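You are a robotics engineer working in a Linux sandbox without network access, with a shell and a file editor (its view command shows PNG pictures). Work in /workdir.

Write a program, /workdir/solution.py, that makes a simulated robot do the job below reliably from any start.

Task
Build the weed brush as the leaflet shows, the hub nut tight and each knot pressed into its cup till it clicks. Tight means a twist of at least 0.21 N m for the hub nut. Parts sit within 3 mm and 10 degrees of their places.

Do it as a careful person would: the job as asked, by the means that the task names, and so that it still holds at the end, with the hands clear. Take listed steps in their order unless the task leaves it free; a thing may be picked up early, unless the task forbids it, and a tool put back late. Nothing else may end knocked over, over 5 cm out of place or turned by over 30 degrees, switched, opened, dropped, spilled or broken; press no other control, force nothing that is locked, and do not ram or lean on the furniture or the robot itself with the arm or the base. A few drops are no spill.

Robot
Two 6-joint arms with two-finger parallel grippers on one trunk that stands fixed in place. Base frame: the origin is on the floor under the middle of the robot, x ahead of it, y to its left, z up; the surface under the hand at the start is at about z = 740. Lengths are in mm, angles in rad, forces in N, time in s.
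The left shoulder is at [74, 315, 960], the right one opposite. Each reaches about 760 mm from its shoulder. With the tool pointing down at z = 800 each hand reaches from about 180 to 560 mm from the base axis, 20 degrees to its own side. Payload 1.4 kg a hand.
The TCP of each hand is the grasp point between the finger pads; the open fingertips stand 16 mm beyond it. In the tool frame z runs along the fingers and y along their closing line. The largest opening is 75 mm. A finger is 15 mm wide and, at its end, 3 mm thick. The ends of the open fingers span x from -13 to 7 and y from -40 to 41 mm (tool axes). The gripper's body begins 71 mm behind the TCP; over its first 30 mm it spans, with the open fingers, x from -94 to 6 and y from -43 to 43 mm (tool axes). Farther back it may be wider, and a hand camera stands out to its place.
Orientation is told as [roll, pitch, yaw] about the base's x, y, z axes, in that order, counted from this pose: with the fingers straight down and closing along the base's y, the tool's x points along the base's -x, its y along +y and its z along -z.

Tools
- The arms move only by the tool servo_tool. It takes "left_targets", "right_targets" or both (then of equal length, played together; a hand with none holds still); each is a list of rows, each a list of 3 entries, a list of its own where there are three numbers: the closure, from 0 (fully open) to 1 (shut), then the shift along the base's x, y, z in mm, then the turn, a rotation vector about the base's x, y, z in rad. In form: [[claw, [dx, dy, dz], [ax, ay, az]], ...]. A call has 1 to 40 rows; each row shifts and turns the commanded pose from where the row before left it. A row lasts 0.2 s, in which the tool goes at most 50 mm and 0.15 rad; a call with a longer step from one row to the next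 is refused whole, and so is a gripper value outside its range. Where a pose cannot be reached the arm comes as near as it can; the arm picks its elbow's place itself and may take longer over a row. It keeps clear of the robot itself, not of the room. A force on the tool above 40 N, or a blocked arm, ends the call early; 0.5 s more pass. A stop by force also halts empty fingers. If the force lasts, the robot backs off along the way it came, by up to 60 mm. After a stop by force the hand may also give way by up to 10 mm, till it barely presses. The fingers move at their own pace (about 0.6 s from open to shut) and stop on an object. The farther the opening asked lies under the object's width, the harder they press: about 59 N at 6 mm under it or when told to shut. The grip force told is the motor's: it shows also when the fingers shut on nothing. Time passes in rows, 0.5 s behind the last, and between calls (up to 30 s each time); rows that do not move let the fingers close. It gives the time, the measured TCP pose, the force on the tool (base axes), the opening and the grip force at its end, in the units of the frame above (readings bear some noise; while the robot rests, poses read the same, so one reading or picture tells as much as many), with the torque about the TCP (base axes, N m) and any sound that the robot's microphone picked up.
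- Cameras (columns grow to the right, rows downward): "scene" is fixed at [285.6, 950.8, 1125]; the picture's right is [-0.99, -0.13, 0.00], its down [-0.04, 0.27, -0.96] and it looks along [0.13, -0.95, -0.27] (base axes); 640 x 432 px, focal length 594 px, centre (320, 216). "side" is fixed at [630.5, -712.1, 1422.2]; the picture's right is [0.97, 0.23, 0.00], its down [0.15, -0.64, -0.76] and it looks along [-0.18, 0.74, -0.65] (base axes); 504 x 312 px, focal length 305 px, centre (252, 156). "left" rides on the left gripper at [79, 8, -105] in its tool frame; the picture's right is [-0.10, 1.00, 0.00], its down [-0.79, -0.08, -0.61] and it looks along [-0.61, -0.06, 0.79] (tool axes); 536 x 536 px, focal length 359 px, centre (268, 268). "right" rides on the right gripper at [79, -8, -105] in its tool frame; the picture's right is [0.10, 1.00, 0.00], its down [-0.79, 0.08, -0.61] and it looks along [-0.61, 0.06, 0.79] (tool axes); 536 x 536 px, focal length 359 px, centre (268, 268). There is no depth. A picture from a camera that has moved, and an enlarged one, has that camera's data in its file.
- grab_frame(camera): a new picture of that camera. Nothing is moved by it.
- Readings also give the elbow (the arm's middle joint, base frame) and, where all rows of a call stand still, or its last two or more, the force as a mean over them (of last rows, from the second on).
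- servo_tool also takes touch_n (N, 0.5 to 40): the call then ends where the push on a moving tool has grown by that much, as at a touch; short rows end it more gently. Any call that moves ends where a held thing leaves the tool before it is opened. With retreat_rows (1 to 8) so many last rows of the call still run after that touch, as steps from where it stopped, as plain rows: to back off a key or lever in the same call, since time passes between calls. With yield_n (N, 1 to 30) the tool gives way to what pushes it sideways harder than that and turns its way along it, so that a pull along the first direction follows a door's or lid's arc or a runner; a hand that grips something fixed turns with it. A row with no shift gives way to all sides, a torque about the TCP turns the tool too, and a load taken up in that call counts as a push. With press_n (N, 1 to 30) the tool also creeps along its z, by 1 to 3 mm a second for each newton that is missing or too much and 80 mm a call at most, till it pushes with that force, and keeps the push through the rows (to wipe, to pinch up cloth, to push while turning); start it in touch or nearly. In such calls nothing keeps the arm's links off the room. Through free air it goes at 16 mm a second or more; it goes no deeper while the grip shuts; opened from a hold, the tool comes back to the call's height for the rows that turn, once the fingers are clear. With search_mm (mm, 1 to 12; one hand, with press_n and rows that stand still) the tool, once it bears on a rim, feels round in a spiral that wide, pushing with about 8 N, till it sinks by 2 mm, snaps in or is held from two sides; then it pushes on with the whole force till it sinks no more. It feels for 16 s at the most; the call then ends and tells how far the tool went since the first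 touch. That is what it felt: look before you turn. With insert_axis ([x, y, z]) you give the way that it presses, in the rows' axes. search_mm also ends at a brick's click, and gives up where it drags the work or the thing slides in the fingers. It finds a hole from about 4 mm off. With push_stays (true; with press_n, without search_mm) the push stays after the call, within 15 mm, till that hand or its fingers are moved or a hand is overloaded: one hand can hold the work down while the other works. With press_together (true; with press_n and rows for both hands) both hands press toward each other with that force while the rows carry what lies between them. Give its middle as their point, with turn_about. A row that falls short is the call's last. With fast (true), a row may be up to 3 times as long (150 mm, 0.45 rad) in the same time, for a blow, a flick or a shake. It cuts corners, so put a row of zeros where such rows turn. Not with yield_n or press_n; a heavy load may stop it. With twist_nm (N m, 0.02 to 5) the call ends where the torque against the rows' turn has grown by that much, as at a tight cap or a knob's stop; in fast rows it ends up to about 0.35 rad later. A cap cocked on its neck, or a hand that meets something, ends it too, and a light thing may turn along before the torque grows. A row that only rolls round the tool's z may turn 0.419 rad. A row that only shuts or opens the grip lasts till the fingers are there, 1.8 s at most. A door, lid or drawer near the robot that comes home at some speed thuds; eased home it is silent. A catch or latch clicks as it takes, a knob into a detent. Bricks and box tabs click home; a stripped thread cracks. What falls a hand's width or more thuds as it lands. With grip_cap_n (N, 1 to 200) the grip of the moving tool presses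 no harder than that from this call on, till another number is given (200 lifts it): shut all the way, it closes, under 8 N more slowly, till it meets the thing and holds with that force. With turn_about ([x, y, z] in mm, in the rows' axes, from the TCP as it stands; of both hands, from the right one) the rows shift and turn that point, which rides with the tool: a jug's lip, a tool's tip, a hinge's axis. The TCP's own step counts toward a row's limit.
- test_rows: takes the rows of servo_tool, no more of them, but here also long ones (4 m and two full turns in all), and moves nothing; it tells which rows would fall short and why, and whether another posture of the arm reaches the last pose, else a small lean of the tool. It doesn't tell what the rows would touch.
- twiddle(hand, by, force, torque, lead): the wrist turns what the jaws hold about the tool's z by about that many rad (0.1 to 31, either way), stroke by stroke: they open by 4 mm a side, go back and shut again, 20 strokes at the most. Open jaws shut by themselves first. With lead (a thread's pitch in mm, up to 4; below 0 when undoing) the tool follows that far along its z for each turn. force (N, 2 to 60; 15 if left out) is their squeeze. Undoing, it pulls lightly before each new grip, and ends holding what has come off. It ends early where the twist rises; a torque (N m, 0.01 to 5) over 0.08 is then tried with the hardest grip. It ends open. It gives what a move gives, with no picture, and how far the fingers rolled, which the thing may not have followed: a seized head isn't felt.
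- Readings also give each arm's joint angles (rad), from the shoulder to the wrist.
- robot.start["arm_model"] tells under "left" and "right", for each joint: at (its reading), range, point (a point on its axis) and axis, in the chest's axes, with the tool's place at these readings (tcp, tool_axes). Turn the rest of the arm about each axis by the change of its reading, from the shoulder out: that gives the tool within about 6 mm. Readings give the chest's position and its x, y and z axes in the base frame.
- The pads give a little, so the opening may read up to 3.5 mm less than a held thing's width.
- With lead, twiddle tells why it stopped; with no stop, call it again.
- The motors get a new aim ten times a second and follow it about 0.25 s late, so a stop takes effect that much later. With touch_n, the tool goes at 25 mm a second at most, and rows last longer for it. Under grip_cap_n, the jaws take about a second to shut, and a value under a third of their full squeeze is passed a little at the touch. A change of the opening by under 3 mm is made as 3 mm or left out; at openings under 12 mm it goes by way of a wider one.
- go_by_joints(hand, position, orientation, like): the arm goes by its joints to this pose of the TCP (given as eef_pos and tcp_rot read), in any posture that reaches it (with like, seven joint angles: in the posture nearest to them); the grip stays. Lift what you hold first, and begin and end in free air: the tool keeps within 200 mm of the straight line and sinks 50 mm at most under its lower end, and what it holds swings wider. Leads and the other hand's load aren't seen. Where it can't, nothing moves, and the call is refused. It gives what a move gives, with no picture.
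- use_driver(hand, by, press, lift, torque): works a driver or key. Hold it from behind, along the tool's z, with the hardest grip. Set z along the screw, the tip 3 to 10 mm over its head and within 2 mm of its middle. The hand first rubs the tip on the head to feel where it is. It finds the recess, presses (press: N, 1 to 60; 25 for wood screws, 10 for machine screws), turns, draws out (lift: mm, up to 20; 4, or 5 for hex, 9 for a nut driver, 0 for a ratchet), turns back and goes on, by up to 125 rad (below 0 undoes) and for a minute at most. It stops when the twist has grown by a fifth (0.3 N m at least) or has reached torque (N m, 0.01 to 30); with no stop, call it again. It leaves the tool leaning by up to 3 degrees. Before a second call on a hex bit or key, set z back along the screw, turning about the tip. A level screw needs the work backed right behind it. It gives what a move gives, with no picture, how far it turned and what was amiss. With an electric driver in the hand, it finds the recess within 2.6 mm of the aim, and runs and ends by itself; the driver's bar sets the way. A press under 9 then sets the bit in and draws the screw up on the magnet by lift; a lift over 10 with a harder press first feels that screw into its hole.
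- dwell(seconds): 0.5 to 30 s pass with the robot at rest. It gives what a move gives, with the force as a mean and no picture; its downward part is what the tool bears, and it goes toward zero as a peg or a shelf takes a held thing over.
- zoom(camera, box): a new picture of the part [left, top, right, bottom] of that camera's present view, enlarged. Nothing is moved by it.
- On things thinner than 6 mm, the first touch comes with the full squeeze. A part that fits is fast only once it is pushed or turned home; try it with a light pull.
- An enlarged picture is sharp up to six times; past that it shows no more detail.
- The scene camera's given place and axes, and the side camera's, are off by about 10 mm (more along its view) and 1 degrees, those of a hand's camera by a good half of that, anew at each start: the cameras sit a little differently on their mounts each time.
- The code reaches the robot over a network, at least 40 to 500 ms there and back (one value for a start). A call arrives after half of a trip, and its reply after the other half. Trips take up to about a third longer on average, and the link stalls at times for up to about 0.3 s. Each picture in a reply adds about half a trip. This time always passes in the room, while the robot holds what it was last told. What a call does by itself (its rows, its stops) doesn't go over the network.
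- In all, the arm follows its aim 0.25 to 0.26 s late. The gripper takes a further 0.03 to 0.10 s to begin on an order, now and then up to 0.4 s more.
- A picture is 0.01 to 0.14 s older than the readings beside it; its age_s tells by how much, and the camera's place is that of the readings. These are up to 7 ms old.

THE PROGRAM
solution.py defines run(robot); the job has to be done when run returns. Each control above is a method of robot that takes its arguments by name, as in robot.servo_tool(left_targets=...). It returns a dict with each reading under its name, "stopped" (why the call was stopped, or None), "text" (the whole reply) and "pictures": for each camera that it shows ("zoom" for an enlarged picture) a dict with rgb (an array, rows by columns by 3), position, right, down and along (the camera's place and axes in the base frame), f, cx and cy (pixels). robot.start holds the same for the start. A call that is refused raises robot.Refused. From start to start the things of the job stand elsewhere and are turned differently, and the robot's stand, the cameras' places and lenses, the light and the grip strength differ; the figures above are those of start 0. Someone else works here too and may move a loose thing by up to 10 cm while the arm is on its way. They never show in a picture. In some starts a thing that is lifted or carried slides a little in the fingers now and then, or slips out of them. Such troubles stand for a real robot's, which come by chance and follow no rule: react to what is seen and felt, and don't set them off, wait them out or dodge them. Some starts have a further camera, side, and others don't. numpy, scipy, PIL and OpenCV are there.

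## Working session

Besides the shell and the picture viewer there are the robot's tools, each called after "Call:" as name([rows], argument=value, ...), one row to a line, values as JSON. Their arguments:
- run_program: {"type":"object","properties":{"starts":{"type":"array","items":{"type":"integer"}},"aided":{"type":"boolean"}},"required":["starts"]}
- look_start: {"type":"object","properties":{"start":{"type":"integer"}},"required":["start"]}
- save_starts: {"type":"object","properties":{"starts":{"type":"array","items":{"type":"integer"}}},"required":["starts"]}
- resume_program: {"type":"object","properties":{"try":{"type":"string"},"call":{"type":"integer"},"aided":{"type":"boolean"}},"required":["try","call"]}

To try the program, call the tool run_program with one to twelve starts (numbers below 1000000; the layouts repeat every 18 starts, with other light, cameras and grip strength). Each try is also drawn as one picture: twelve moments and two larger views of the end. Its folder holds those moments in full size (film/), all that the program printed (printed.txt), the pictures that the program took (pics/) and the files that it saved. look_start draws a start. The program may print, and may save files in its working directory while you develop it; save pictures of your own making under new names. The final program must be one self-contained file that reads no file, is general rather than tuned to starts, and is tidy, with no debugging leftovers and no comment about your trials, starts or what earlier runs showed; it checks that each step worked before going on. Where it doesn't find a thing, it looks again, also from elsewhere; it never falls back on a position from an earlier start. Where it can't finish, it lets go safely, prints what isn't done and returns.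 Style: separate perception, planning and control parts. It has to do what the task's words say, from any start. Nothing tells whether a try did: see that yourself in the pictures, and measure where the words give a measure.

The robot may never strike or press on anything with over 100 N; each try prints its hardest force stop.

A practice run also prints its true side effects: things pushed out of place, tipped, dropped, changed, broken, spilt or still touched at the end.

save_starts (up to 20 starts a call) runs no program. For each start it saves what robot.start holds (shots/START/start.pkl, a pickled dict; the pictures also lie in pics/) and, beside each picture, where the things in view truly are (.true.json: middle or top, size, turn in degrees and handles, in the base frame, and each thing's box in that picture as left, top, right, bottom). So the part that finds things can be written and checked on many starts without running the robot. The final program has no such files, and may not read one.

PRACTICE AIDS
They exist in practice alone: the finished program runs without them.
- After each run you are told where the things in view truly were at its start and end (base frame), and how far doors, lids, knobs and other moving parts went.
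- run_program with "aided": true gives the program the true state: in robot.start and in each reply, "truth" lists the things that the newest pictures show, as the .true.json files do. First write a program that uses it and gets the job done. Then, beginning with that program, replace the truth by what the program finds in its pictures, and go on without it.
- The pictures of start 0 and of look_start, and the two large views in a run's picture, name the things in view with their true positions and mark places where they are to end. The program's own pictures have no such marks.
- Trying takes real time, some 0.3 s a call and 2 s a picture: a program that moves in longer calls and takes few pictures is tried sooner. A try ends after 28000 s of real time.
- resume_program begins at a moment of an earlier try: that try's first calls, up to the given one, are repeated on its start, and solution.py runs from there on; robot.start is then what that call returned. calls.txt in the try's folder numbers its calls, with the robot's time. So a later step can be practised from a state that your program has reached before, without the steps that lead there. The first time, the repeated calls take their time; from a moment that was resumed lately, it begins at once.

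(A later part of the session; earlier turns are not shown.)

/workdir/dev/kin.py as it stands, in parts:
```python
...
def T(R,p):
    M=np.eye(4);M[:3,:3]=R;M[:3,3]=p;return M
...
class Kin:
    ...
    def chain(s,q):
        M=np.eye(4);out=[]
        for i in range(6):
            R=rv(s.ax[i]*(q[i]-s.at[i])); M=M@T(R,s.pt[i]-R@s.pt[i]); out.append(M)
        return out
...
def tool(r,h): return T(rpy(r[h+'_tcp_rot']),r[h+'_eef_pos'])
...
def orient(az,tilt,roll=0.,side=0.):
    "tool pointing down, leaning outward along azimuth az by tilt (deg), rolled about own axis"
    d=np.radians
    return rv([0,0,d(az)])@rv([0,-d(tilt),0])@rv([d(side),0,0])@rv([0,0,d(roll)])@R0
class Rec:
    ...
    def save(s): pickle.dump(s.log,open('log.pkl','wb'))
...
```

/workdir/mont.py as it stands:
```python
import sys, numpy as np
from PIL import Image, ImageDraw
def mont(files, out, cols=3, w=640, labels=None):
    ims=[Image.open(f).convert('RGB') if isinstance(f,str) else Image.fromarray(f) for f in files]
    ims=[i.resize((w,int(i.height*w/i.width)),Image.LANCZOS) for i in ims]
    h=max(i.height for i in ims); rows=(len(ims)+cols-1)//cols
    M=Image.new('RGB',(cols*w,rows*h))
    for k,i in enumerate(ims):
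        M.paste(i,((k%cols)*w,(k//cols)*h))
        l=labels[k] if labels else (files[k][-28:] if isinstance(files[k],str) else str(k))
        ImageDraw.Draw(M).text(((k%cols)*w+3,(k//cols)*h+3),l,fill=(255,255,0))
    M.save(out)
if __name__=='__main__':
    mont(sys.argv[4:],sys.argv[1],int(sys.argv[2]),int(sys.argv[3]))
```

View /workdir/tmp/a.png

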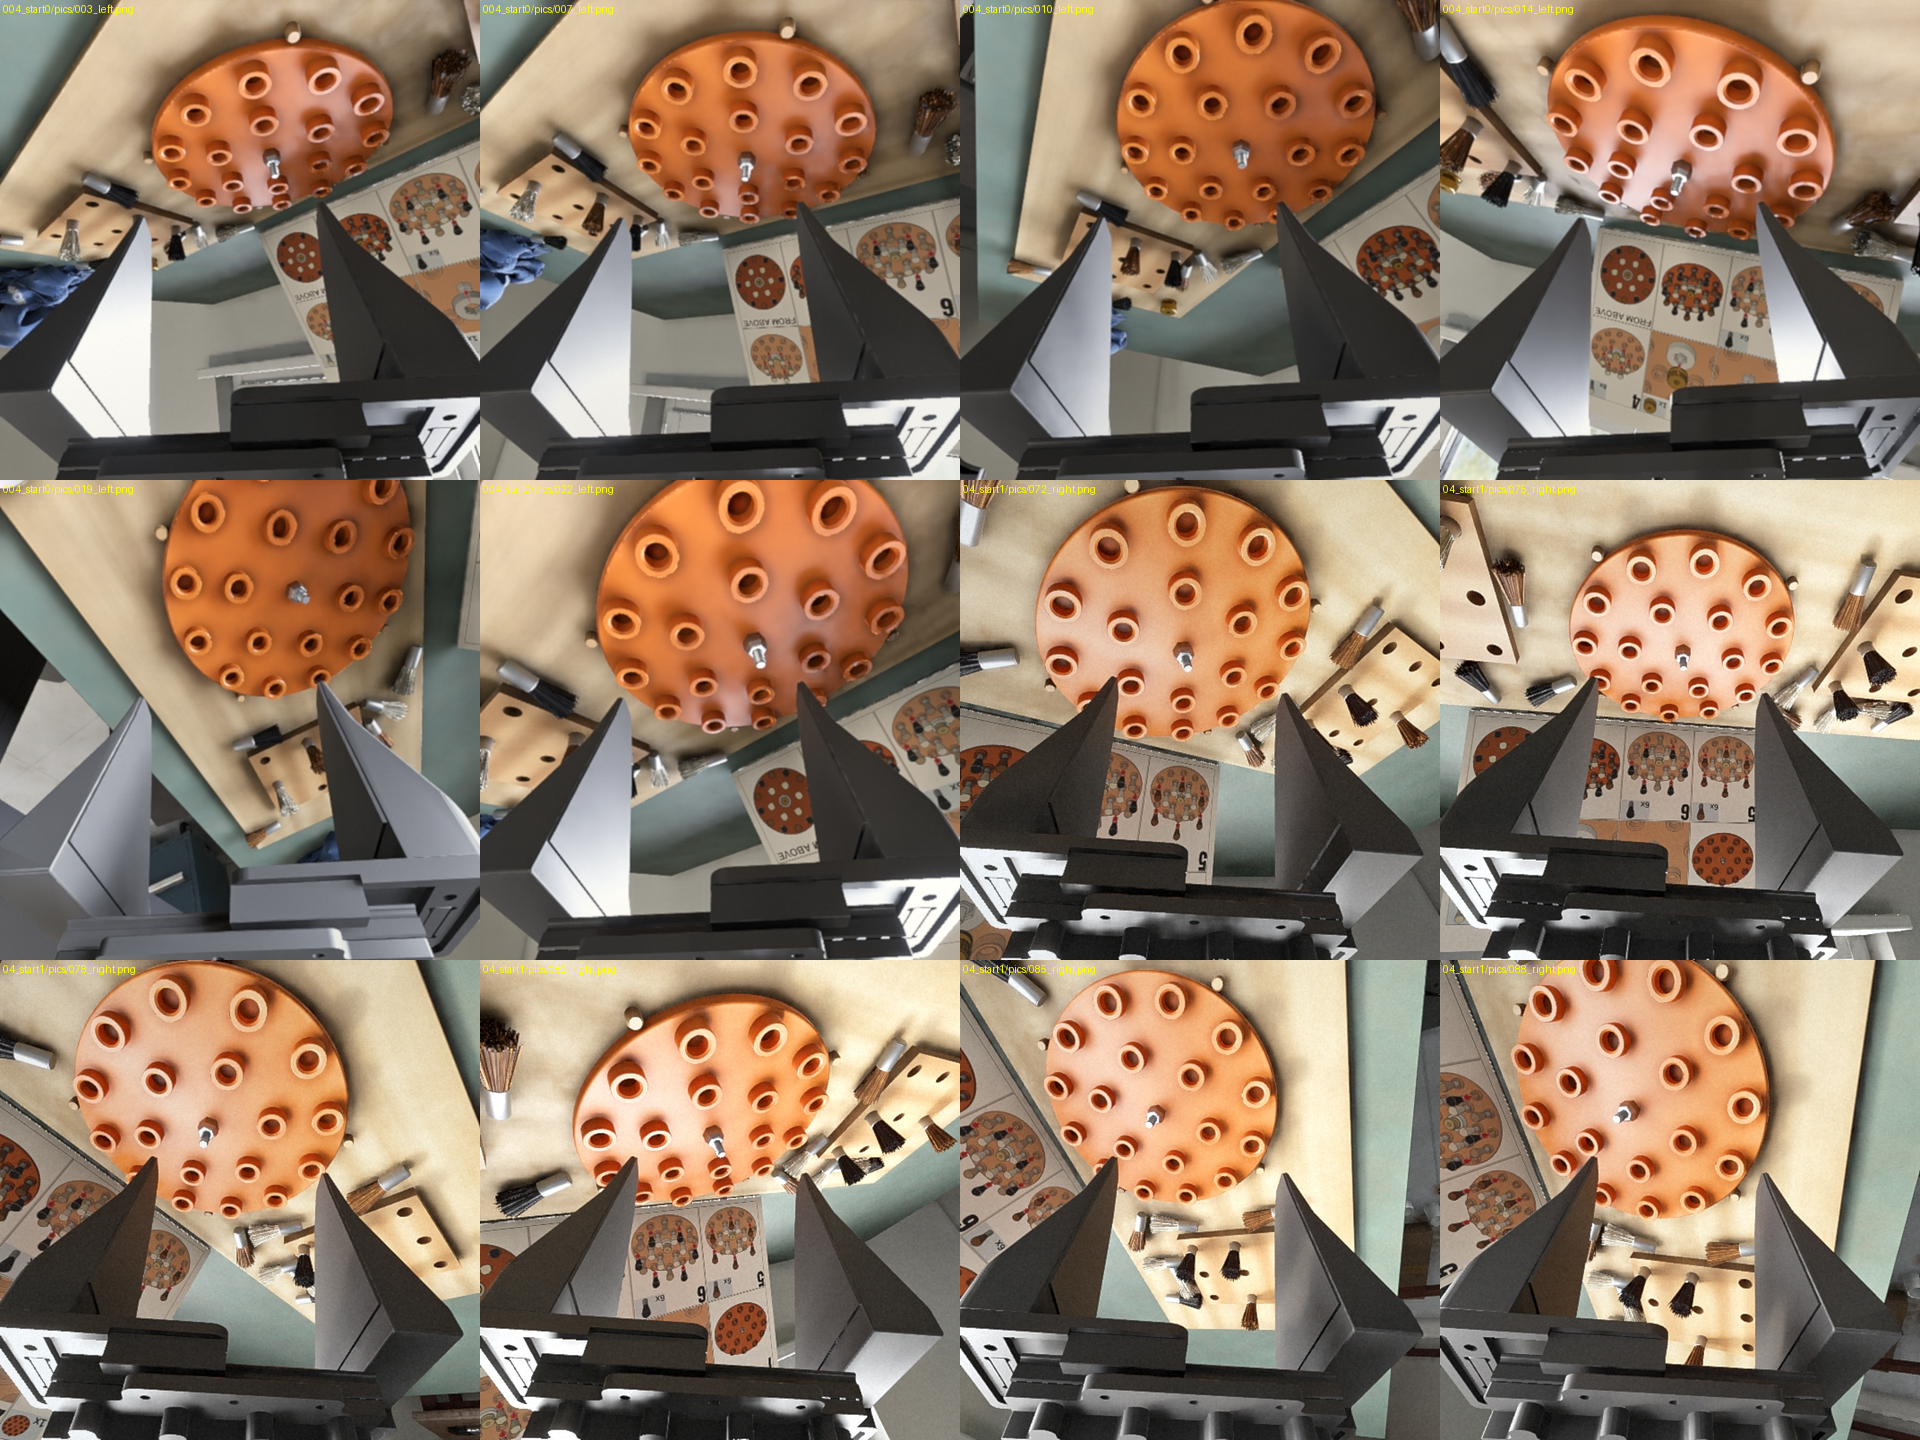

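```bash
cd /workdir; cat > dev/vis0.py <<'E'
import sys; sys.path.insert(0,'/workdir/dev'); sys.path.insert(0,'/workdir')
from kin import *
import cv2
from scipy.optimize import least_squares
def campose(p):
    u,_,v=np.linalg.svd(np.array([p['right'],p['down'],p['along']]).T); return T(u@v,p['position'])
def Kof(p): return np.array([[p['f'],0,p['cx']-.5],[0,p['f'],p['cy']-.5],[0,0,1]])
def proj(K,C,X):
    x=(np.asarray(X)-C[:3,3])@C[:3,:3]; return (x@K.T)[...,:2]/x[...,2:3]
def back(K,C,uv,z):
    uv=np.asarray(uv,float); d=np.concatenate([uv,np.ones(uv.shape[:-1]+(1,))],-1)@np.linalg.inv(K).T@C[:3,:3].T
    return C[:3,3]+d*((z-C[2,3])/d[...,2:3])
def rect(img,K,C,c,half,res):
    g=np.arange(-half,half+1e-6,res); X,Y=np.meshgrid(g,g)
    uv=proj(K,C,np.stack([X+c[0],Y+c[1],X*0+c[2]],-1)).astype(np.float32)
    return cv2.remap(img,uv[...,0],uv[...,1],cv2.INTER_LINEAR)
E
cat > tmp/t.py <<'E'
import sys; sys.path.insert(0,'/workdir/dev')
from vis0 import *
from mont import mont
L=pickle.load(open('runs/004_start1/log.pkl','rb'))
ims=[]
for n,k,r in L:
    if n=='grab_frame':
        p=r['pictures'][k['camera']]; ims.append(rect(p['rgb'],Kof(p),campose(p),[470,30,770],160,.5))
mont(ims[:4]+ims[-4:],'tmp/a.png',4,480)
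import glob
for s in range(18):
    d=pickle.load(open(f'shots/{s}/start.pkl','rb'))
    print(s,[ (c,p['f']) for c,p in d['pictures'].items()],[np.round((np.linalg.inv(tool(d,h))@campose(d['pictures'][h]))[:3,3],1) for h in('left','right')])
E
python3 tmp/t.py
```

```text
0 [('scene', 593.5), ('right', 359.0), ('left', 359.0), ('side', 305.1)] [array([  78.6,    7.6, -104.1]), array([  79.2,   -7.4, -104.3])]
1 [('scene', 593.5), ('right', 359.0), ('left', 359.0), ('side', 289.5)] [array([  79.5,    7. , -103.7]), array([  78.7,   -7.8, -104.7])]
2 [('scene', 593.5), ('right', 359.0), ('left', 359.0), ('side', 370.3)] [array([  78.9,    7.5, -104. ]), array([  78.7,   -7.5, -104.5])]
3 [('scene', 551.8), ('right', 359.0), ('left', 359.0), ('side', 375.0)] [array([  77.2,    7.5, -100.8]), array([  79.2,   -8.3, -105. ])]
4 [('scene', 593.5), ('right', 359.0), ('left', 359.0), ('side', 336.1)] [array([  79.9,    7.8, -103.9]), array([  78.9,   -8.2, -104.9])]
5 [('scene', 582.5), ('right', 359.0), ('left', 359.0), ('side', 428.6)] [array([  79.6,    8.4, -104.1]), array([  79.8,   -8. , -104.5])]
6 [('scene', 564.7), ('right', 359.0), ('left', 359.0), ('side', 370.0)] [array([  80. ,    8.1, -103.8]), array([  79.1,   -8.4, -104.6])]
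7 [('scene', 546.2), ('right', 359.0), ('left', 359.0), ('side', 334.5)] [array([  79.4,    7.2, -103.5]), array([  78.7,   -7.8, -104.5])]
8 [('scene', 583.7), ('right', 359.0), ('left', 359.0), ('side', 428.6)] [array([  78.8,    8.2, -103.5]), array([  79.5,   -7.9, -104.5])]
9 [('scene', 593.5), ('right', 359.0), ('left', 359.0), ('side', 331.7)] [array([  79. ,    7.8, -103.9]), array([  79.2,   -7.5, -104.6])]
10 [('scene', 593.5), ('right', 359.0), ('left', 359.0), ('side', 428.6)] [array([  78.8,    7.2, -103.4]), array([  79. ,   -7.5, -104.3])]
11 [('scene', 580.6), ('right', 359.0), ('left', 359.0), ('side', 333.8)] [array([  79.3,    8.5, -103.6]), array([  80.1,   -7.8, -104.5])]
12 [('scene', 593.5), ('right', 359.0), ('left', 359.0), ('side', 382.2)] [array([  79.4,    7.5, -103.5]), array([  78.6,   -8. , -104.6])]
13 [('scene', 593.5), ('right', 359.0), ('left', 359.0), ('side', 361.3)] [array([  79.7,    7.2, -103.6]), array([  78.6,   -7.9, -104.6])]
14 [('scene', 551.8), ('right', 359.0), ('left', 359.0), ('side', 428.6)] [array([  79.8,    7.4, -103.3]), array([  79.1,   -8.3, -104.7])]
15 [('scene', 593.5), ('right', 359.0), ('left', 359.0), ('side', 358.5)] [array([  78.4,    8.3, -103.5]), array([  79.5,   -7.6, -104.5])]
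16 [('scene', 580.2), ('right', 359.0), ('left', 359.0), ('side', 428.6)] [array([  78.7,    7.7, -103.4]), array([  79.1,   -6.8, -104.4])]
17 [('scene', 534.2), ('right', 359.0), ('left', 359.0), ('side', 346.1)] [array([  79.3,    7.2, -103.7]), array([  78.6,   -8.3, -104.7])]
```

View /workdir/tmp/a.png

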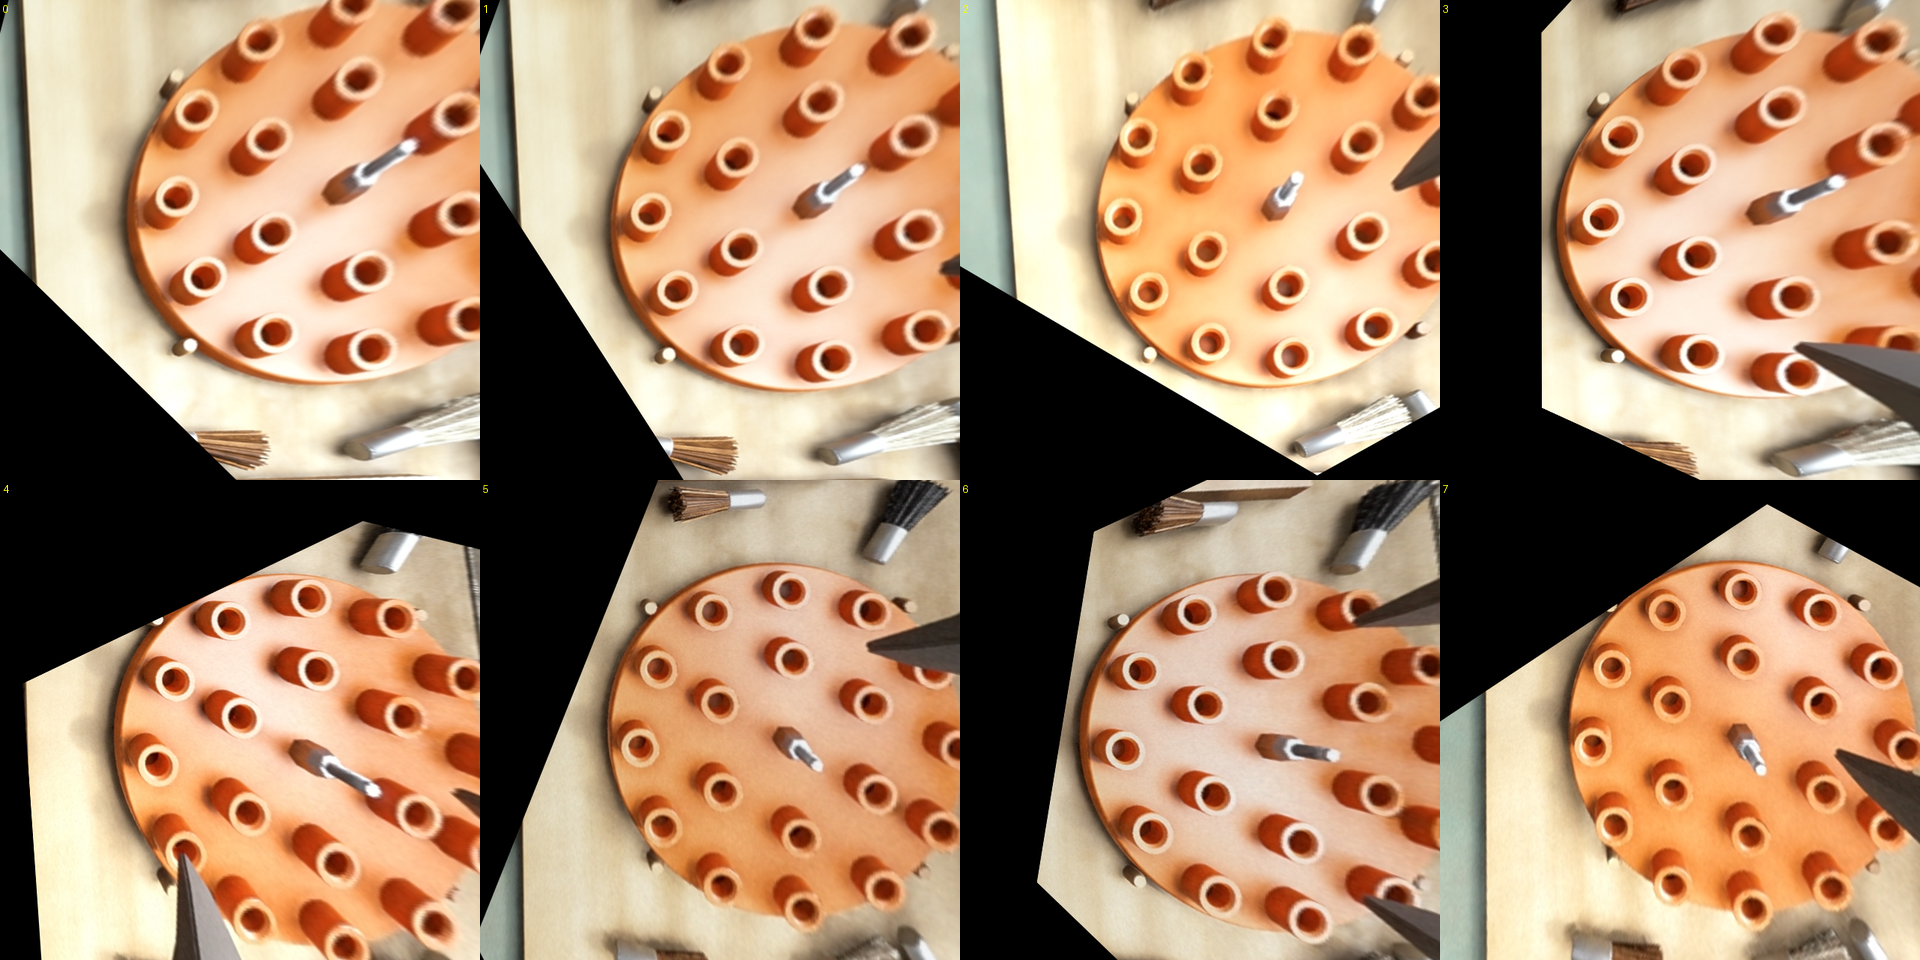

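```bash
cd /workdir; cat > dev/disc0.py <<'E'
from vis0 import *
from scipy import ndimage as ndi
def cups(ri=58.,ro=106.):
    a=np.radians(np.r_[np.arange(6)*60+30,np.arange(12)*30]); r=np.r_[[ri]*6,[ro]*12]
    return np.stack([r*np.cos(a),r*np.sin(a),0*r],1)
def ringk(res):
    g=np.arange(-17,17.01,res); r=np.hypot(*np.meshgrid(g,g))
    a=((r>9.3)&(r<12.6))*1.; b=((r>5)&(r<7.5))*1.; c=((r>14)&(r<16))*1.
    return (a/a.sum()-.6*b/b.sum()-.4*c/c.sum()).astype(np.float32)
def coarse(p,guess=(470,30,770)):
    K,C=Kof(p),campose(p); half=230;res=1.
    im=rect(p['rgb'],K,C,guess,half,res).astype(np.float32)
    og=((im[...,0]-im[...,1])>.12*im[...,0])&(im[...,0]>60)
    g=np.log(im[...,1]+15); s=cv2.filter2D(g,-1,ringk(res))*(cv2.blur(og.astype(np.float32),(25,25))>.7)
    pk=np.argwhere((s==ndi.maximum_filter(s,25))&(s>.08)); pk=pk[np.argsort(-s[tuple(pk.T)])][:24]
    P=pk[:,1]+1j*pk[:,0]; M=cups(); m=M[:,0]+1j*M[:,1]; best=(0,)
    for i in range(len(P)):
      for j in range(len(P)):
        d=P[j]-P[i]
        if not 40<abs(d)<75: continue
        for a,b in((0,1),(6,7),(7,8)):
            k=d/(m[b]-m[a]); o=P[i]-k*m[a]
            ang=np.round(np.angle(k)/(np.pi/3))*np.pi/3; k=k*np.exp(-1j*ang)
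            Q=k*m+o; D=abs(Q[:,None]-P[None]); sc=np.exp(-(D.min(1)/9)**2).sum()
            if sc>best[0]: best=(sc,Q)
    Q=best[1]
    for it in range(4):
        D=abs(Q[:,None]-P[None]); ok=D.min(1)<12; Z=P[D.argmin(1)][ok]
        H,_=cv2.findHomography(M[ok,:2],np.c_[Z.real,Z.imag],cv2.RANSAC,4)
        q=cv2.perspectiveTransform(M[None,:,:2],H)[0]; Q=q[:,0]+1j*q[:,1]
    D=abs(Q[:,None]-P[None]); ok=D.min(1)<4; Z=P[D.argmin(1)][ok]
    uv=proj(K,C,np.c_[Z.real*res-half+guess[0],Z.imag*res-half+guess[1],Z.real*0+guess[2]])
    C=C.copy(); C[:3,3]-=guess
    return pnp(K,C,M[ok],uv)
def pert(C,x): return T(rv(x[:3]*.005)@C[:3,:3],C[:3,3]+x[3:])
def pnp(K,C,X,uv):
    r=least_squares(lambda x:(proj(K,pert(C,x),X)-uv).ravel(),np.zeros(6),loss='soft_l1',f_scale=.5); return pert(C,r.x)
def fine(p,C,M):
    K=Kof(p); res=.25; k=ringk(res)
    for it in range(2):
        idx=[];uv=[]
        for i,c in enumerate(M):
            u=proj(K,C,c)
            if u.min()<15 or u.max()>520: continue
            im=rect(p['rgb'],K,C,c,20,res).astype(np.float32)
            if (((im[...,0]-im[...,1])>.08*im[...,0])&(im[...,0]>50)).mean()<.85: continue
            g=np.log(im[...,1]+15); s=cv2.matchTemplate(g,k,cv2.TM_CCORR); y,x=np.unravel_index(s.argmax(),s.shape)
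            if min(x,y)==0 or max(x,y)==len(s)-1 or s.max()<.08: continue
            idx.append(i); uv.append(proj(K,C,c+[x*res-3,y*res-3,0]))
        uv=np.array(uv); C=pnp(K,C,M[idx],uv)
    return C,idx,uv,np.sqrt(np.mean((proj(K,C,M[idx])-uv)**2))
E
cat > tmp/t.py <<'E'
import sys; sys.path.insert(0,'/workdir/dev')
from disc0 import *
from mont import mont
out={}
for s in (0,1,3):
    L=pickle.load(open(f'runs/004_start{s}/log.pkl','rb')); out[s]=[]
    for n,k,r in L:
        if n=='servo_tool': last=r
        if n=='grab_frame':
            h=k['camera'];p=r['pictures'][h]
            try:
                C=coarse(p); C,idx,uv,e=fine(p,C,cups())
            except Exception as ex: print('fail',ex); continue
            out[s].append(dict(h=h,C=C,idx=idx,uv=uv,e=e,Cr=campose(p),q=qs(last,h),T=tool(last,h),p=p))
    print(s,[(len(o['idx']),round(o['e'],2)) for o in out[s]])
pickle.dump(out,open('tmp/cal.pkl','wb'))
ims=[rect(o['p']['rgb'],Kof(o['p']),o['C'],[0,0,0],130,.5) for o in out[0][:4]+out[3][-4:]]
mont(ims,'tmp/a.png',4,480)
for o in out[3][:5]: print(np.round((np.linalg.inv(o['T'])@o['Cr'])[:3,3],1))
E
python3 tmp/t.py
```

```text
0 [(16, np.float64(0.36)), (17, np.float64(0.36)), (17, np.float64(0.37)), (12, np.float64(0.47)), (15, np.float64(0.49)), (18, np.float64(0.42)), (14, np.float64(0.56)), (17, np.float64(0.42)), (17, np.float64(0.39)), (14, np.float64(0.49)), (17, np.float64(0.36)), (17, np.float64(0.42)), (17, np.float64(0.49)), (14, np.float64(0.57)), (17, np.float64(0.42)), (18, np.float64(0.43)), (17, np.float64(0.38)), (16, np.float64(0.46)), (17, np.float64(0.36)), (17, np.float64(0.53)), (18, np.float64(0.41)), (15, np.float64(0.47)), (16, np.float64(0.43)), (16, np.float64(0.39)), (15, np.float64(0.55)), (16, np.float64(0.48)), (16, np.float64(0.53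)), (14, np.float64(0.71)), (15, np.float64(0.42)), (16, np.float64(0.49)), (15, np.float64(0.62)), (17, np.float64(0.42)), (14, np.float64(0.54)), (17, np.float64(0.47)), (13, np.float64(0.55)), (17, np.float64(0.37)), (15, np.float64(0.43)), (16, np.float64(0.47))]
1 [(11, np.float64(0.34)), (14, np.float64(0.32)), (14, np.float64(0.32)), (11, np.float64(0.44)), (16, np.float64(0.38)), (13, np.float64(0.43)), (13, np.float64(0.55)), (8, np.float64(0.86)), (17, np.float64(0.34)), (11, np.float64(0.41)), (17, np.float64(0.36)), (17, np.float64(0.45)), (16, np.float64(0.32)), (14, np.float64(0.44)), (15, np.float64(0.42)), (17, np.float64(0.31)), (9, np.float64(1.19)), (15, np.float64(0.46)), (13, np.float64(0.26)), (16, np.float64(0.4)), (18, np.float64(0.3)), (18, np.float64(0.38)), (15, np.float64(0.35)), (18, np.float64(0.35)), (16, np.float64(0.41)), (16, np.float64(0.49)), (16, np.float64(0.38)), (15, np.float64(0.46)), (17, np.float64(0.29)), (17, np.float64(0.42)), (17, np.float64(0.46)), (16, np.float64(0.35)), (15, np.float64(0.53)), (17, np.float64(0.44)), (16, np.float64(0.37)), (18, np.float64(0.31)), (16, np.float64(0.45)), (17, np.float64(0.42))]
3 [(4, np.float64(0.65)), (17, np.float64(0.32)), (17, np.float64(0.32)), (7, np.float64(1.39)), (15, np.float64(0.34)), (13, np.float64(0.44)), (14, np.float64(0.47)), (17, np.float64(0.31)), (17, np.float64(0.38)), (13, np.float64(0.41)), (16, np.float64(0.38)), (18, np.float64(0.35)), (15, np.float64(0.29)), (2, np.float64(0.0)), (16, np.float64(0.36)), (18, np.float64(0.3)), (15, np.float64(0.38)), (11, np.float64(0.42)), (15, np.float64(0.27)), (15, np.float64(0.42)), (16, np.float64(0.29)), (15, np.float64(0.4)), (15, np.float64(0.33)), (16, np.float64(0.3)), (14, np.float64(0.42)), (16, np.float64(0.4)), (14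, np.float64(0.41)), (15, np.float64(0.47)), (15, np.float64(0.33)), (15, np.float64(0.41)), (15, np.float64(0.47)), (15, np.float64(0.4)), (13, np.float64(0.53)), (15, np.float64(0.4)), (13, np.float64(0.41)), (17, np.float64(0.31)), (12, np.float64(0.41)), (17, np.float64(0.4))]
[  77.7    7.1 -101. ]
[  77.1    6.7 -100.8]
[  77.5    6.7 -100.7]
[  77.9    7.7 -101.1]
[  76.6    7.  -100.9]
```

View /workdir/tmp/a.png

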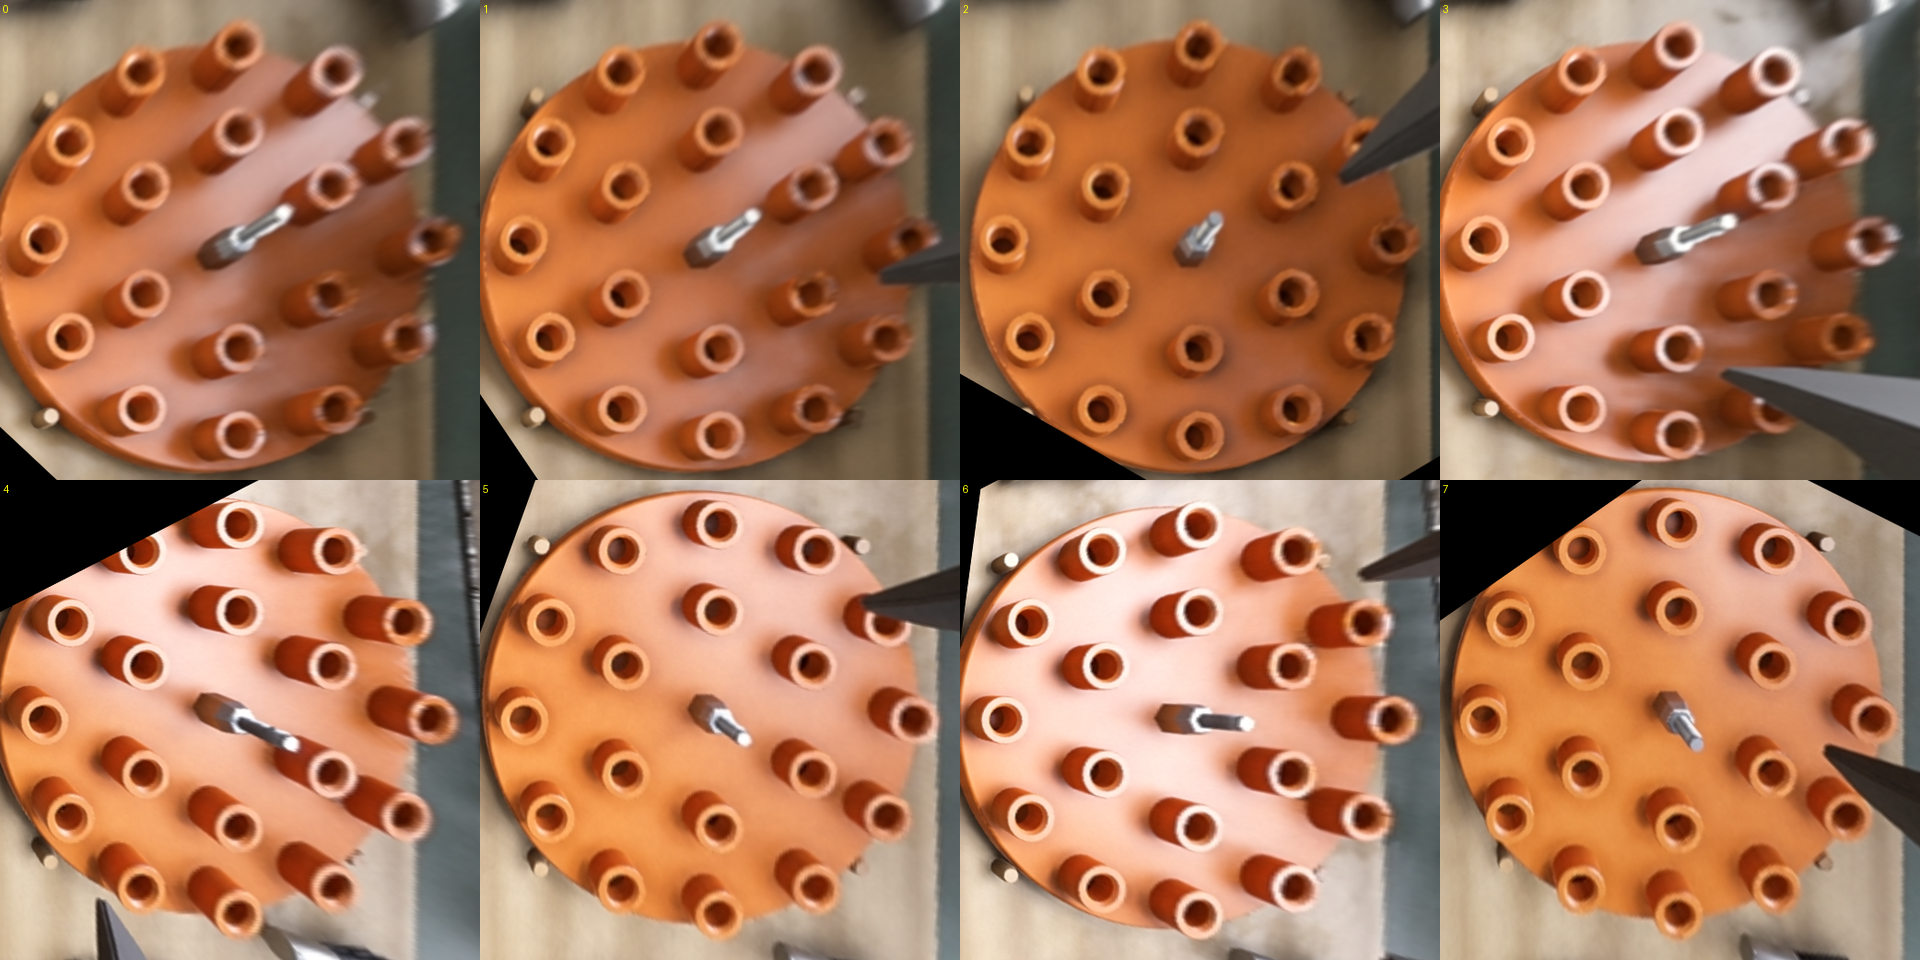

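```bash
cd /workdir; cat > tmp/t2.py <<'E'
import sys; sys.path.insert(0,'/workdir/dev')
from disc0 import *
np.set_printoptions(precision=2,suppress=True,linewidth=200)
out=pickle.load(open('tmp/cal.pkl','rb'))
def torques(kin,q):
    ch=kin.chain(q); tr=lambda i,p:ch[i][:3,:3]@p+ch[i][:3,3]
    P=[tr(i,kin.pt[i]) for i in range(6)]; A=[ch[i][:3,:3]@kin.ax[i] for i in range(6)]
    Tl=ch[5]@kin.T0
    ms=[(1,1.3,(P[1]+P[2])/2),(2,.9,(P[2]+P[3])/2),(3,.45,(P[3]+P[4])/2),(4,.4,P[5]),(5,.7,(Tl@[-40,0,-85,1])[:3])]
    return np.array([sum(A[j]@np.cross(c-P[j],[0,0,-9.81*m])/1000 for l,m,c in ms if l>=j) for j in range(6)])
for s in (0,1,3):
    st=pickle.load(open(f'shots/{s}/start.pkl','rb'))
    kins={h:Kin(st['arm_model'][h],np.array([0,0,960.])) for h in('left','right')}
    O=[o for o in out[s] if len(o['idx'])>=11 and o['e']<.7]
    for o in O:
        o['tau']=torques(kins[o['h']],o['q'])
    if s==0:
        print('fk vs reading',np.array([np.r_[(kins[o['h']].fk(o['q'])-o['T'])[:3,3]] for o in O]).std(0))
        print('tau range',np.min([o['tau'] for o in O],0),np.max([o['tau'] for o in O],0))
    mount={h:np.linalg.inv(tool(st,h))@campose(st['pictures'][h]) for h in kins}
    for mode in ('off','off+sag','off+sag+lash'):
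        def res(x,show=False):
            D=T(rv([0,0,x[3]*.01]),x[:3]+[470,30,770]); sc=1+x[4]*.01; R=[]
            for o in O:
                y=x[5:29] if o['h']=='left' else x[29:53]
                dq=y[:6]*.01745
                if 'sag' in mode: dq=dq+y[12:18]*.01745*o['tau']
                if 'lash' in mode: dq=dq+y[18:24]*.01745*np.tanh(o['tau']/.03)
                Cm=kins[o['h']].fk(o['q']+dq)@mount[o['h']]@T(rv(y[6:9]*.01745),y[9:12])
                C=o['C'].copy(); C[:3,3]*=sc; C=D@C
                E=np.linalg.inv(C)@Cm; pt=np.array([0,-90,250,1.]) 
                R.append(np.r_[(E@pt-pt)[:3],np.degrees(lg(E[:3,:3]))*4])
            R=np.array(R)
            if show: return R
            pr=np.r_[[.3]*6,[1]*3,[.2]*3,[.3]*6,[.5]*6]
            return np.r_[R.ravel(),x[5:29]*pr*.5,x[29:53]*pr*.5]
        r=least_squares(res,np.zeros(53)); R=res(r.x,1)
        print(s,mode,'disc',r.x[:5],'rms mm',R[:,:3].std(0),'deg',R[:,3:].std(0)/4)
        for y in (r.x[5:29],r.x[29:53]): print('     off',y[:6],'cam',y[6:12],'sag',y[12:18] if 'sag' in mode else '','lash',y[18:24] if 'lash' in mode else '')
E
python3 tmp/t2.py
```

```text
fk vs reading [0.25 0.25 0.33]
tau range [ 0.    5.82  4.97  0.2  -0.21 -0.01] [ 0.   12.18  5.63  0.99  0.2   0.01]
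0 off disc [32.98  1.03  0.15  0.79 -5.57] rms mm [0.61 0.89 0.45] deg [0.17 0.24 0.1 ]
     off [-0.69  0.19  0.55  0.77 -1.03 -1.3 ] cam [ 0.32  0.08 -0.08  2.72 -0.64  2.85] sag  lash 
     off [ 0.5   0.2  -0.14  0.8   1.32 -2.13] cam [-0.4  -0.62 -0.29 -4.09 -1.09  3.85] sag  lash 
0 off+sag disc [34.48  2.09 -4.31  0.92 -5.77] rms mm [0.59 0.85 0.43] deg [0.17 0.2  0.08]
     off [-0.9   0.42  1.45  0.4  -1.05 -1.43] cam [ 0.31  0.06 -0.1   2.86 -3.03  5.86] sag [-0.   -0.02 -0.13  0.18  0.72 -3.82] lash 
     off [ 0.47  0.84  1.08  0.47  1.24 -2.22] cam [-0.37 -0.66 -0.33 -4.1  -3.64  7.22] sag [-0.   -0.04 -0.27  0.5   0.77 -2.73] lash 
0 off+sag+lash disc [34.64  2.09 -4.29  0.91 -5.79] rms mm [0.59 0.85 0.42] deg [0.17 0.19 0.09]
     off [-0.92  0.33  1.13  0.28 -1.06 -1.45] cam [ 0.33  0.05 -0.1   2.88 -2.96  5.93] sag [ 0.   -0.02 -0.14  0.18  0.97 -0.03] lash [-0.    0.12  0.41  0.1  -0.03 -0.44]
     off [ 0.46  0.63  0.8   0.33  1.24 -2.23] cam [-0.35 -0.66 -0.33 -4.1  -3.6   7.31] sag [-0.   -0.04 -0.27  0.49  0.86 -0.03] lash [-0.    0.23  0.29  0.12 -0.01 -0.26]
1 off disc [26.73 -0.1  -1.38  0.61 -4.42] rms mm [0.85 1.23 0.64] deg [0.22 0.23 0.12]
     off [-1.68  0.62 -0.56  4.13 -1.84  2.68] cam [ 0.44  0.11 -0.05 -1.63 -2.97  2.08] sag  lash 
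     off [-0.73  0.91  0.39  2.28 -0.62 -1.72] cam [-0.21 -0.4  -0.85  3.39  0.53 -7.22] sag  lash 
1 off+sag disc [23.2   0.31  8.71  0.72 -3.7 ] rms mm [0.79 1.16 0.6 ] deg [0.17 0.21 0.13]
     off [-1.45 -1.82  0.99  4.99 -1.81  2.93] cam [ 0.5   0.14 -0.06 -1.59 -0.92 -0.29] sag [-0.    0.12 -0.32  0.85 -0.11 -0.61] lash 
     off [-0.37 -1.33  2.31  3.11 -0.56 -1.48] cam [-0.2  -0.44 -0.83  3.07  1.71 -9.6 ] sag [ 0.    0.12 -0.46  1.26  0.13  1.8 ] lash 
1 off+sag+lash disc [23.01  0.18  9.    0.7  -3.68] rms mm [0.78 1.16 0.61] deg [0.17 0.21 0.12]
     off [-1.42 -1.39  0.73  3.69 -1.81  2.95] cam [ 0.5   0.14 -0.06 -1.57 -0.85 -0.36] sag [ 0.    0.12 -0.32  0.87 -0.43 -0.01] lash [ 0.   -0.5   0.26  1.33  0.04 -0.08]
     off [-0.36 -1.03  1.77  2.32 -0.56 -1.46] cam [-0.23 -0.45 -0.83  3.05  1.72 -9.7 ] sag [-0.    0.12 -0.47  1.29 -0.25  0.02] lash [ 0.   -0.37  0.63  0.83  0.06  0.18]
3 off disc [ 23.37  16.53   4.09   3.35 -10.35] rms mm [3.28 5.53 2.79] deg [1.19 0.26 0.3 ]
     off [ 1.24 -6.93 11.41 -8.09  2.23  2.29] cam [-0.34  0.52 -0.5   5.75 -0.53 -8.23] sag  lash 
     off [ 2.49 -0.14  0.02 -0.48  1.79  2.15] cam [-0.05 -0.55 -0.65  4.15 -5.55 12.84] sag  lash 
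3 off+sag disc [ 42.98  -2.94 -15.57   0.05 -10.8 ] rms mm [2.82 5.72 2.26] deg [0.74 0.26 0.22]
     off [ 1.59  3.06 -7.16 -7.37  1.87  0.97] cam [-0.19  0.38 -0.47  5.92 -9.17  2.24] sag [-0.   -0.44  2.18  0.55  0.42 -3.57] lash 
     off [-0.41  2.62  5.43 -2.62  1.59  1.26] cam [ -0.19  -0.5   -0.64   3.6  -10.82  17.7 ] sag [ 0.   -0.14 -0.82 -0.03  0.14  0.28] lash 
3 off+sag+lash disc [ 43.28  -3.21 -15.88   0.03 -10.84] rms mm [2.8  5.72 2.26] deg [0.74 0.26 0.23]
     off [ 1.58  2.33 -5.38 -5.87  1.85  0.96] cam [-0.16  0.38 -0.47  5.92 -9.11  2.41] sag [ 0.   -0.44  2.21  0.5   0.94 -0.07] lash [ 0.    0.84 -1.94 -1.56 -0.07 -0.51]
     off [-0.45  1.98  4.04 -1.96  1.59  1.22] cam [ -0.17  -0.49  -0.64   3.6  -10.9   17.79] sag [-0.   -0.14 -0.83 -0.04  0.55 -0.01] lash [-0.    0.71  1.46 -0.71 -0.06  0.01]
```

```bash
cd /workdir; sed -i "s/r=least_squares(res,np.zeros(53)); R=res(r.x,1)/r=least_squares(res,np.zeros(53),loss='cauchy',f_scale=1.5); R=res(r.x,1); bad=np.abs(R).max(1)>6; print('outliers',bad.sum()); R=R[~bad]/; s/('off','off+sag','off+sag+lash')/('off','off+sag')/" tmp/t2.py; python3 tmp/t2.py
cat > tmp/t3.py <<'E'
import sys; sys.path.insert(0,'/workdir/dev')
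from disc0 import *
np.set_printoptions(precision=2,suppress=True,linewidth=200)
out=pickle.load(open('tmp/cal.pkl','rb'))
for s in (0,1,3):
    O=[o for o in out[s] if len(o['idx'])>=15 and o['e']<.6][:20]
    def res(x):
        M=cups(58+x[0],106); R=[]
        for i,o in enumerate(O):
            K=Kof(o['p']).copy(); K[0,0]+=x[2];K[1,1]+=x[2]; K[0,2]+=x[3];K[1,2]+=x[4]
            u=proj(K,pert(o['C'],x[5+6*i:11+6*i]),M[o['idx']]); d=(u-K[:2,2])/K[0,0]
            u=u+d*K[0,0]*x[1]*.01*(d**2).sum(1,keepdims=True)
            R.append((u-o['uv']).ravel())
        return np.concatenate(R)
    r=least_squares(res,np.zeros(5+6*len(O))); print(s,r.x[:5],r.fun.std())
E
python3 tmp/t3.py
```

```text
fk vs reading [0.25 0.25 0.33]
tau range [ 0.    5.82  4.97  0.2  -0.21 -0.01] [ 0.   12.18  5.63  0.99  0.2   0.01]
outliers 0
0 off disc [33.11  0.91  1.4   0.73 -5.36] rms mm [0.59 0.93 0.43] deg [0.17 0.24 0.09]
     off [-0.65  0.18  0.41  0.9  -1.02 -1.3 ] cam [ 0.32  0.08 -0.09  2.82  0.13  1.88] sag  lash 
     off [ 0.49  0.1  -0.2   0.91  1.33 -2.11] cam [-0.35 -0.62 -0.28 -4.09 -0.6   3.21] sag  lash 
outliers 0
0 off+sag disc [34.11  2.07 -2.26  0.84 -5.4 ] rms mm [0.59 0.9  0.41] deg [0.17 0.2  0.08]
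     off [-0.85  0.17  0.88  0.66 -1.05 -1.42] cam [ 0.28  0.06 -0.09  2.87 -2.17  4.29] sag [ 0.   -0.   -0.05  0.22  0.87 -2.78] lash 
     off [ 0.51  0.5   1.01  0.71  1.27 -2.14] cam [-0.37 -0.66 -0.32 -4.08 -3.24  6.18] sag [-0.   -0.02 -0.3   0.73  0.8  -2.25] lash 
outliers 1
1 off disc [25.45  1.85 -1.64  0.89 -4.65] rms mm [0.76 1.24 0.69] deg [0.21 0.22 0.12]
     off [-1.72 -0.21  0.52  3.73 -1.78  2.77] cam [ 0.51  0.09 -0.11 -1.08 -2.97  3.9 ] sag  lash 
     off [-0.46  0.92  0.35  2.26 -0.57 -1.58] cam [-0.2  -0.38 -0.86  3.32  0.19 -6.49] sag  lash 
outliers 0
1 off+sag disc [22.94  2.73  4.44  1.03 -4.21] rms mm [0.75 1.47 0.63] deg [0.15 0.21 0.12]
     off [-1.62 -1.85  2.01  4.26 -1.77  2.93] cam [ 0.54  0.11 -0.1  -1.13 -1.57  2.16] sag [ 0.    0.08 -0.25  0.36  0.21 -0.44] lash 
     off [-0.14 -0.82  1.96  2.73 -0.5  -1.39] cam [-0.19 -0.41 -0.82  2.99  0.7  -7.18] sag [ 0.    0.1  -0.37  1.05  0.24  1.72] lash 
outliers 3
3 off disc [47.02 -9.39 -6.58 -1.54 -4.87] rms mm [0.67 0.83 0.58] deg [0.15 0.13 0.09]
     off [ 1.3   0.32  0.49 -4.28  0.98  0.15] cam [ -0.06   0.5    0.05   2.66  -1.39 -16.2 ] sag  lash 
     off [-1.02  0.64  0.45 -1.5   1.8   1.54] cam [-0.23 -0.38 -0.57  4.39 -3.58 -0.04] sag  lash 
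outliers 3
3 off+sag disc [46.27 -8.6  -3.23 -1.4  -4.55] rms mm [0.67 0.82 0.55] deg [0.13 0.12 0.09]
     off [ 1.3  -0.44  1.53 -3.97  1.01  0.22] cam [ -0.07   0.5    0.03   2.72  -1.02 -17.12] sag [-0.    0.04 -0.23  0.55  0.15 -0.43] lash 
     off [-0.84  0.14  2.39 -1.17  1.84  1.61] cam [-0.24 -0.4  -0.55  4.12 -3.67 -0.36] sag [ 0.    0.03 -0.47  0.89  0.1   0.67] lash 
0 [ 0.84  0.87 -4.35  0.13 -4.48] 0.2382085088011734
1 [ 0.74 -0.07 -1.92 -0.2  -0.91] 0.1930439610375726
3 [ 0.77 -0.11 -2.7  -0.46 -1.76] 0.10810361262851934
```

```bash
cd /workdir; cat > solution.py <<'E'
import sys,time; sys.path.insert(0,'/workdir/dev')
from vis0 import *
def zoomat(R,cam,p,half,pic=None):
    pic=pic or R.r.start['pictures'][cam]; K,C=Kof(pic),campose(pic); u=proj(K,C,p); s=half*K[0,0]/((np.array(p)-C[:3,3])@C[:3,2])
    return R.zoom(camera=cam,box=[int(u[0]-s*1.48),int(u[1]-s),int(u[0]+s*1.48),int(u[1]+s)])
def run(robot):
    sys.stdout=open('out.txt','w')
    R=Rec(robot); h='left'
    # gripper from the side camera / scene camera
    R.go(h,[330,330,900],orient(-7.5,0)); zoomat(R,'scene',[340,330,970],130)
    R.go(h,[330,330,900],orient(82.5,0)); zoomat(R,'scene',[330,330,970],130)
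    R.go(h,[330,330,900],orient(-97.5,0)); zoomat(R,'scene',[330,330,970],130)
    R.go(h,[330,330,900],orient(-97.5,0),claw=1,hold=5); zoomat(R,'scene',[330,330,970],130)
    R.go(h,[300,520,880],orient(30,0),claw=0,hold=5)
    for c in (0,.33,.66,.85,1):
        R.go(h,[300,520,880],claw=c,hold=5); R.grab_frame(camera=h); R.zoom(camera=h,box=[140,180,420,460])
    # settling
    for tgt,o in (([400,250,860],orient(-10,0)),([480,100,860],orient(-25,20)),([470,110,850],orient(-25,20))):
        tgt=np.array(tgt,float); r=R.go(h,tgt,o,claw=0)
        for i in range(5):
            m=tool(r,h); print('   settle',np.round(m[:3,3]-tgt,1),np.round(np.degrees(lg(m[:3,:3]@o.T)),1)); c=R.cmd[h]
            r=R.go(h,c[:3,3]+tgt-m[:3,3],o@m[:3,:3].T@c[:3,:3],hold=0)
        r=R.dwell(seconds=2); print('   after dwell',np.round(tool(r,h)[:3,3]-tgt,1))
    for p,o in (([360,250,850],orient(0,0)),([400,150,850],orient(-20,10)),([330,200,850],orient(0,0))):
        R.go(h,p,o,hold=3); R.grab_frame(camera=h); R.zoom(camera=h,box=[120,0,416,296])
    R.go(h,[280,380,1000],orient(0,0))
    zoomat(R,'scene',[440,337,780],45); zoomat(R,'scene',[348,200,756],40); zoomat(R,'scene',[590,280,760],50);zoomat(R,'scene',[497,30,770],45);zoomat(R,'scene',[497,30,770],95)
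    R.save(); sys.stdout.flush()
E
```

```text
(no output)
```

Call:
run_program(starts=[0])

```text
start 0: the program ran to its end; ended at 96 s after 60 calls; force stops 0; side effects: none; picture: runs/005_start0/film.png
truly, at the start (base frame, mm): drive hub middle [348.0, 200.0, 756.0], turned -76.0 degrees; hub nut middle [595.0, -333.0, 759.0], turned -157.0 degrees; white knot middle [600.0, 222.0, 758.0], turned -6.0 degrees; white knot middle [470.0, 224.0, 779.0], turned 92.0 degrees; white knot middle [410.0, 337.0, 779.0], turned -90.0 degrees; white knot middle [580.0, -171.0, 758.0], turned 67.0 degrees; white knot middle [410.0, -221.0, 779.0], turned -90.0 degrees; white knot middle [619.0, -129.0, 758.0], turned -7.0 degrees; brown knot middle [552.0, 180.0, 758.0], turned 50.0 degrees; brown knot middle [591.0, 357.0, 758.0], turned -131.0 degrees; brown knot middle [470.0, 337.0, 779.0], turned -90.0 degrees; brown knot middle [470.0, -165.0, 779.0], turned -90.0 degrees; brown knot middle [569.0, -217.0, 758.0], turned 179.0 degrees; brown knot middle [353.0, -330.0, 758.0], turned -70.0 degrees; black knot middle [530.0, 225.0, 779.0], turned -90.0 degrees; black knot middle [530.0, 281.0, 779.0], turned -90.0 degrees
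truly, at the end (base frame, mm): drive hub middle [348.0, 200.0, 756.0], turned -76.0 degrees; hub nut middle [595.0, -333.0, 759.0], turned -157.0 degrees; white knot middle [600.0, 222.0, 758.0], turned -6.0 degrees; white knot middle [470.0, 224.0, 779.0], turned 92.0 degrees; white knot middle [410.0, 337.0, 779.0], turned -90.0 degrees; white knot middle [580.0, -171.0, 758.0], turned 67.0 degrees; white knot middle [410.0, -221.0, 779.0], turned -90.0 degrees; white knot middle [619.0, -129.0, 758.0], turned -7.0 degrees; brown knot middle [552.0, 180.0, 758.0], turned 50.0 degrees; brown knot middle [591.0, 357.0, 758.0], turned -131.0 degrees; brown knot middle [470.0, 337.0, 779.0], turned -90.0 degrees; brown knot middle [470.0, -165.0, 779.0], turned -90.0 degrees; brown knot middle [569.0, -217.0, 758.0], turned 179.0 degrees; brown knot middle [353.0, -330.0, 758.0], turned -70.0 degrees; black knot middle [530.0, 225.0, 779.0], turned -90.0 degrees; black knot middle [530.0, 281.0, 779.0], turned -90.0 degrees
```

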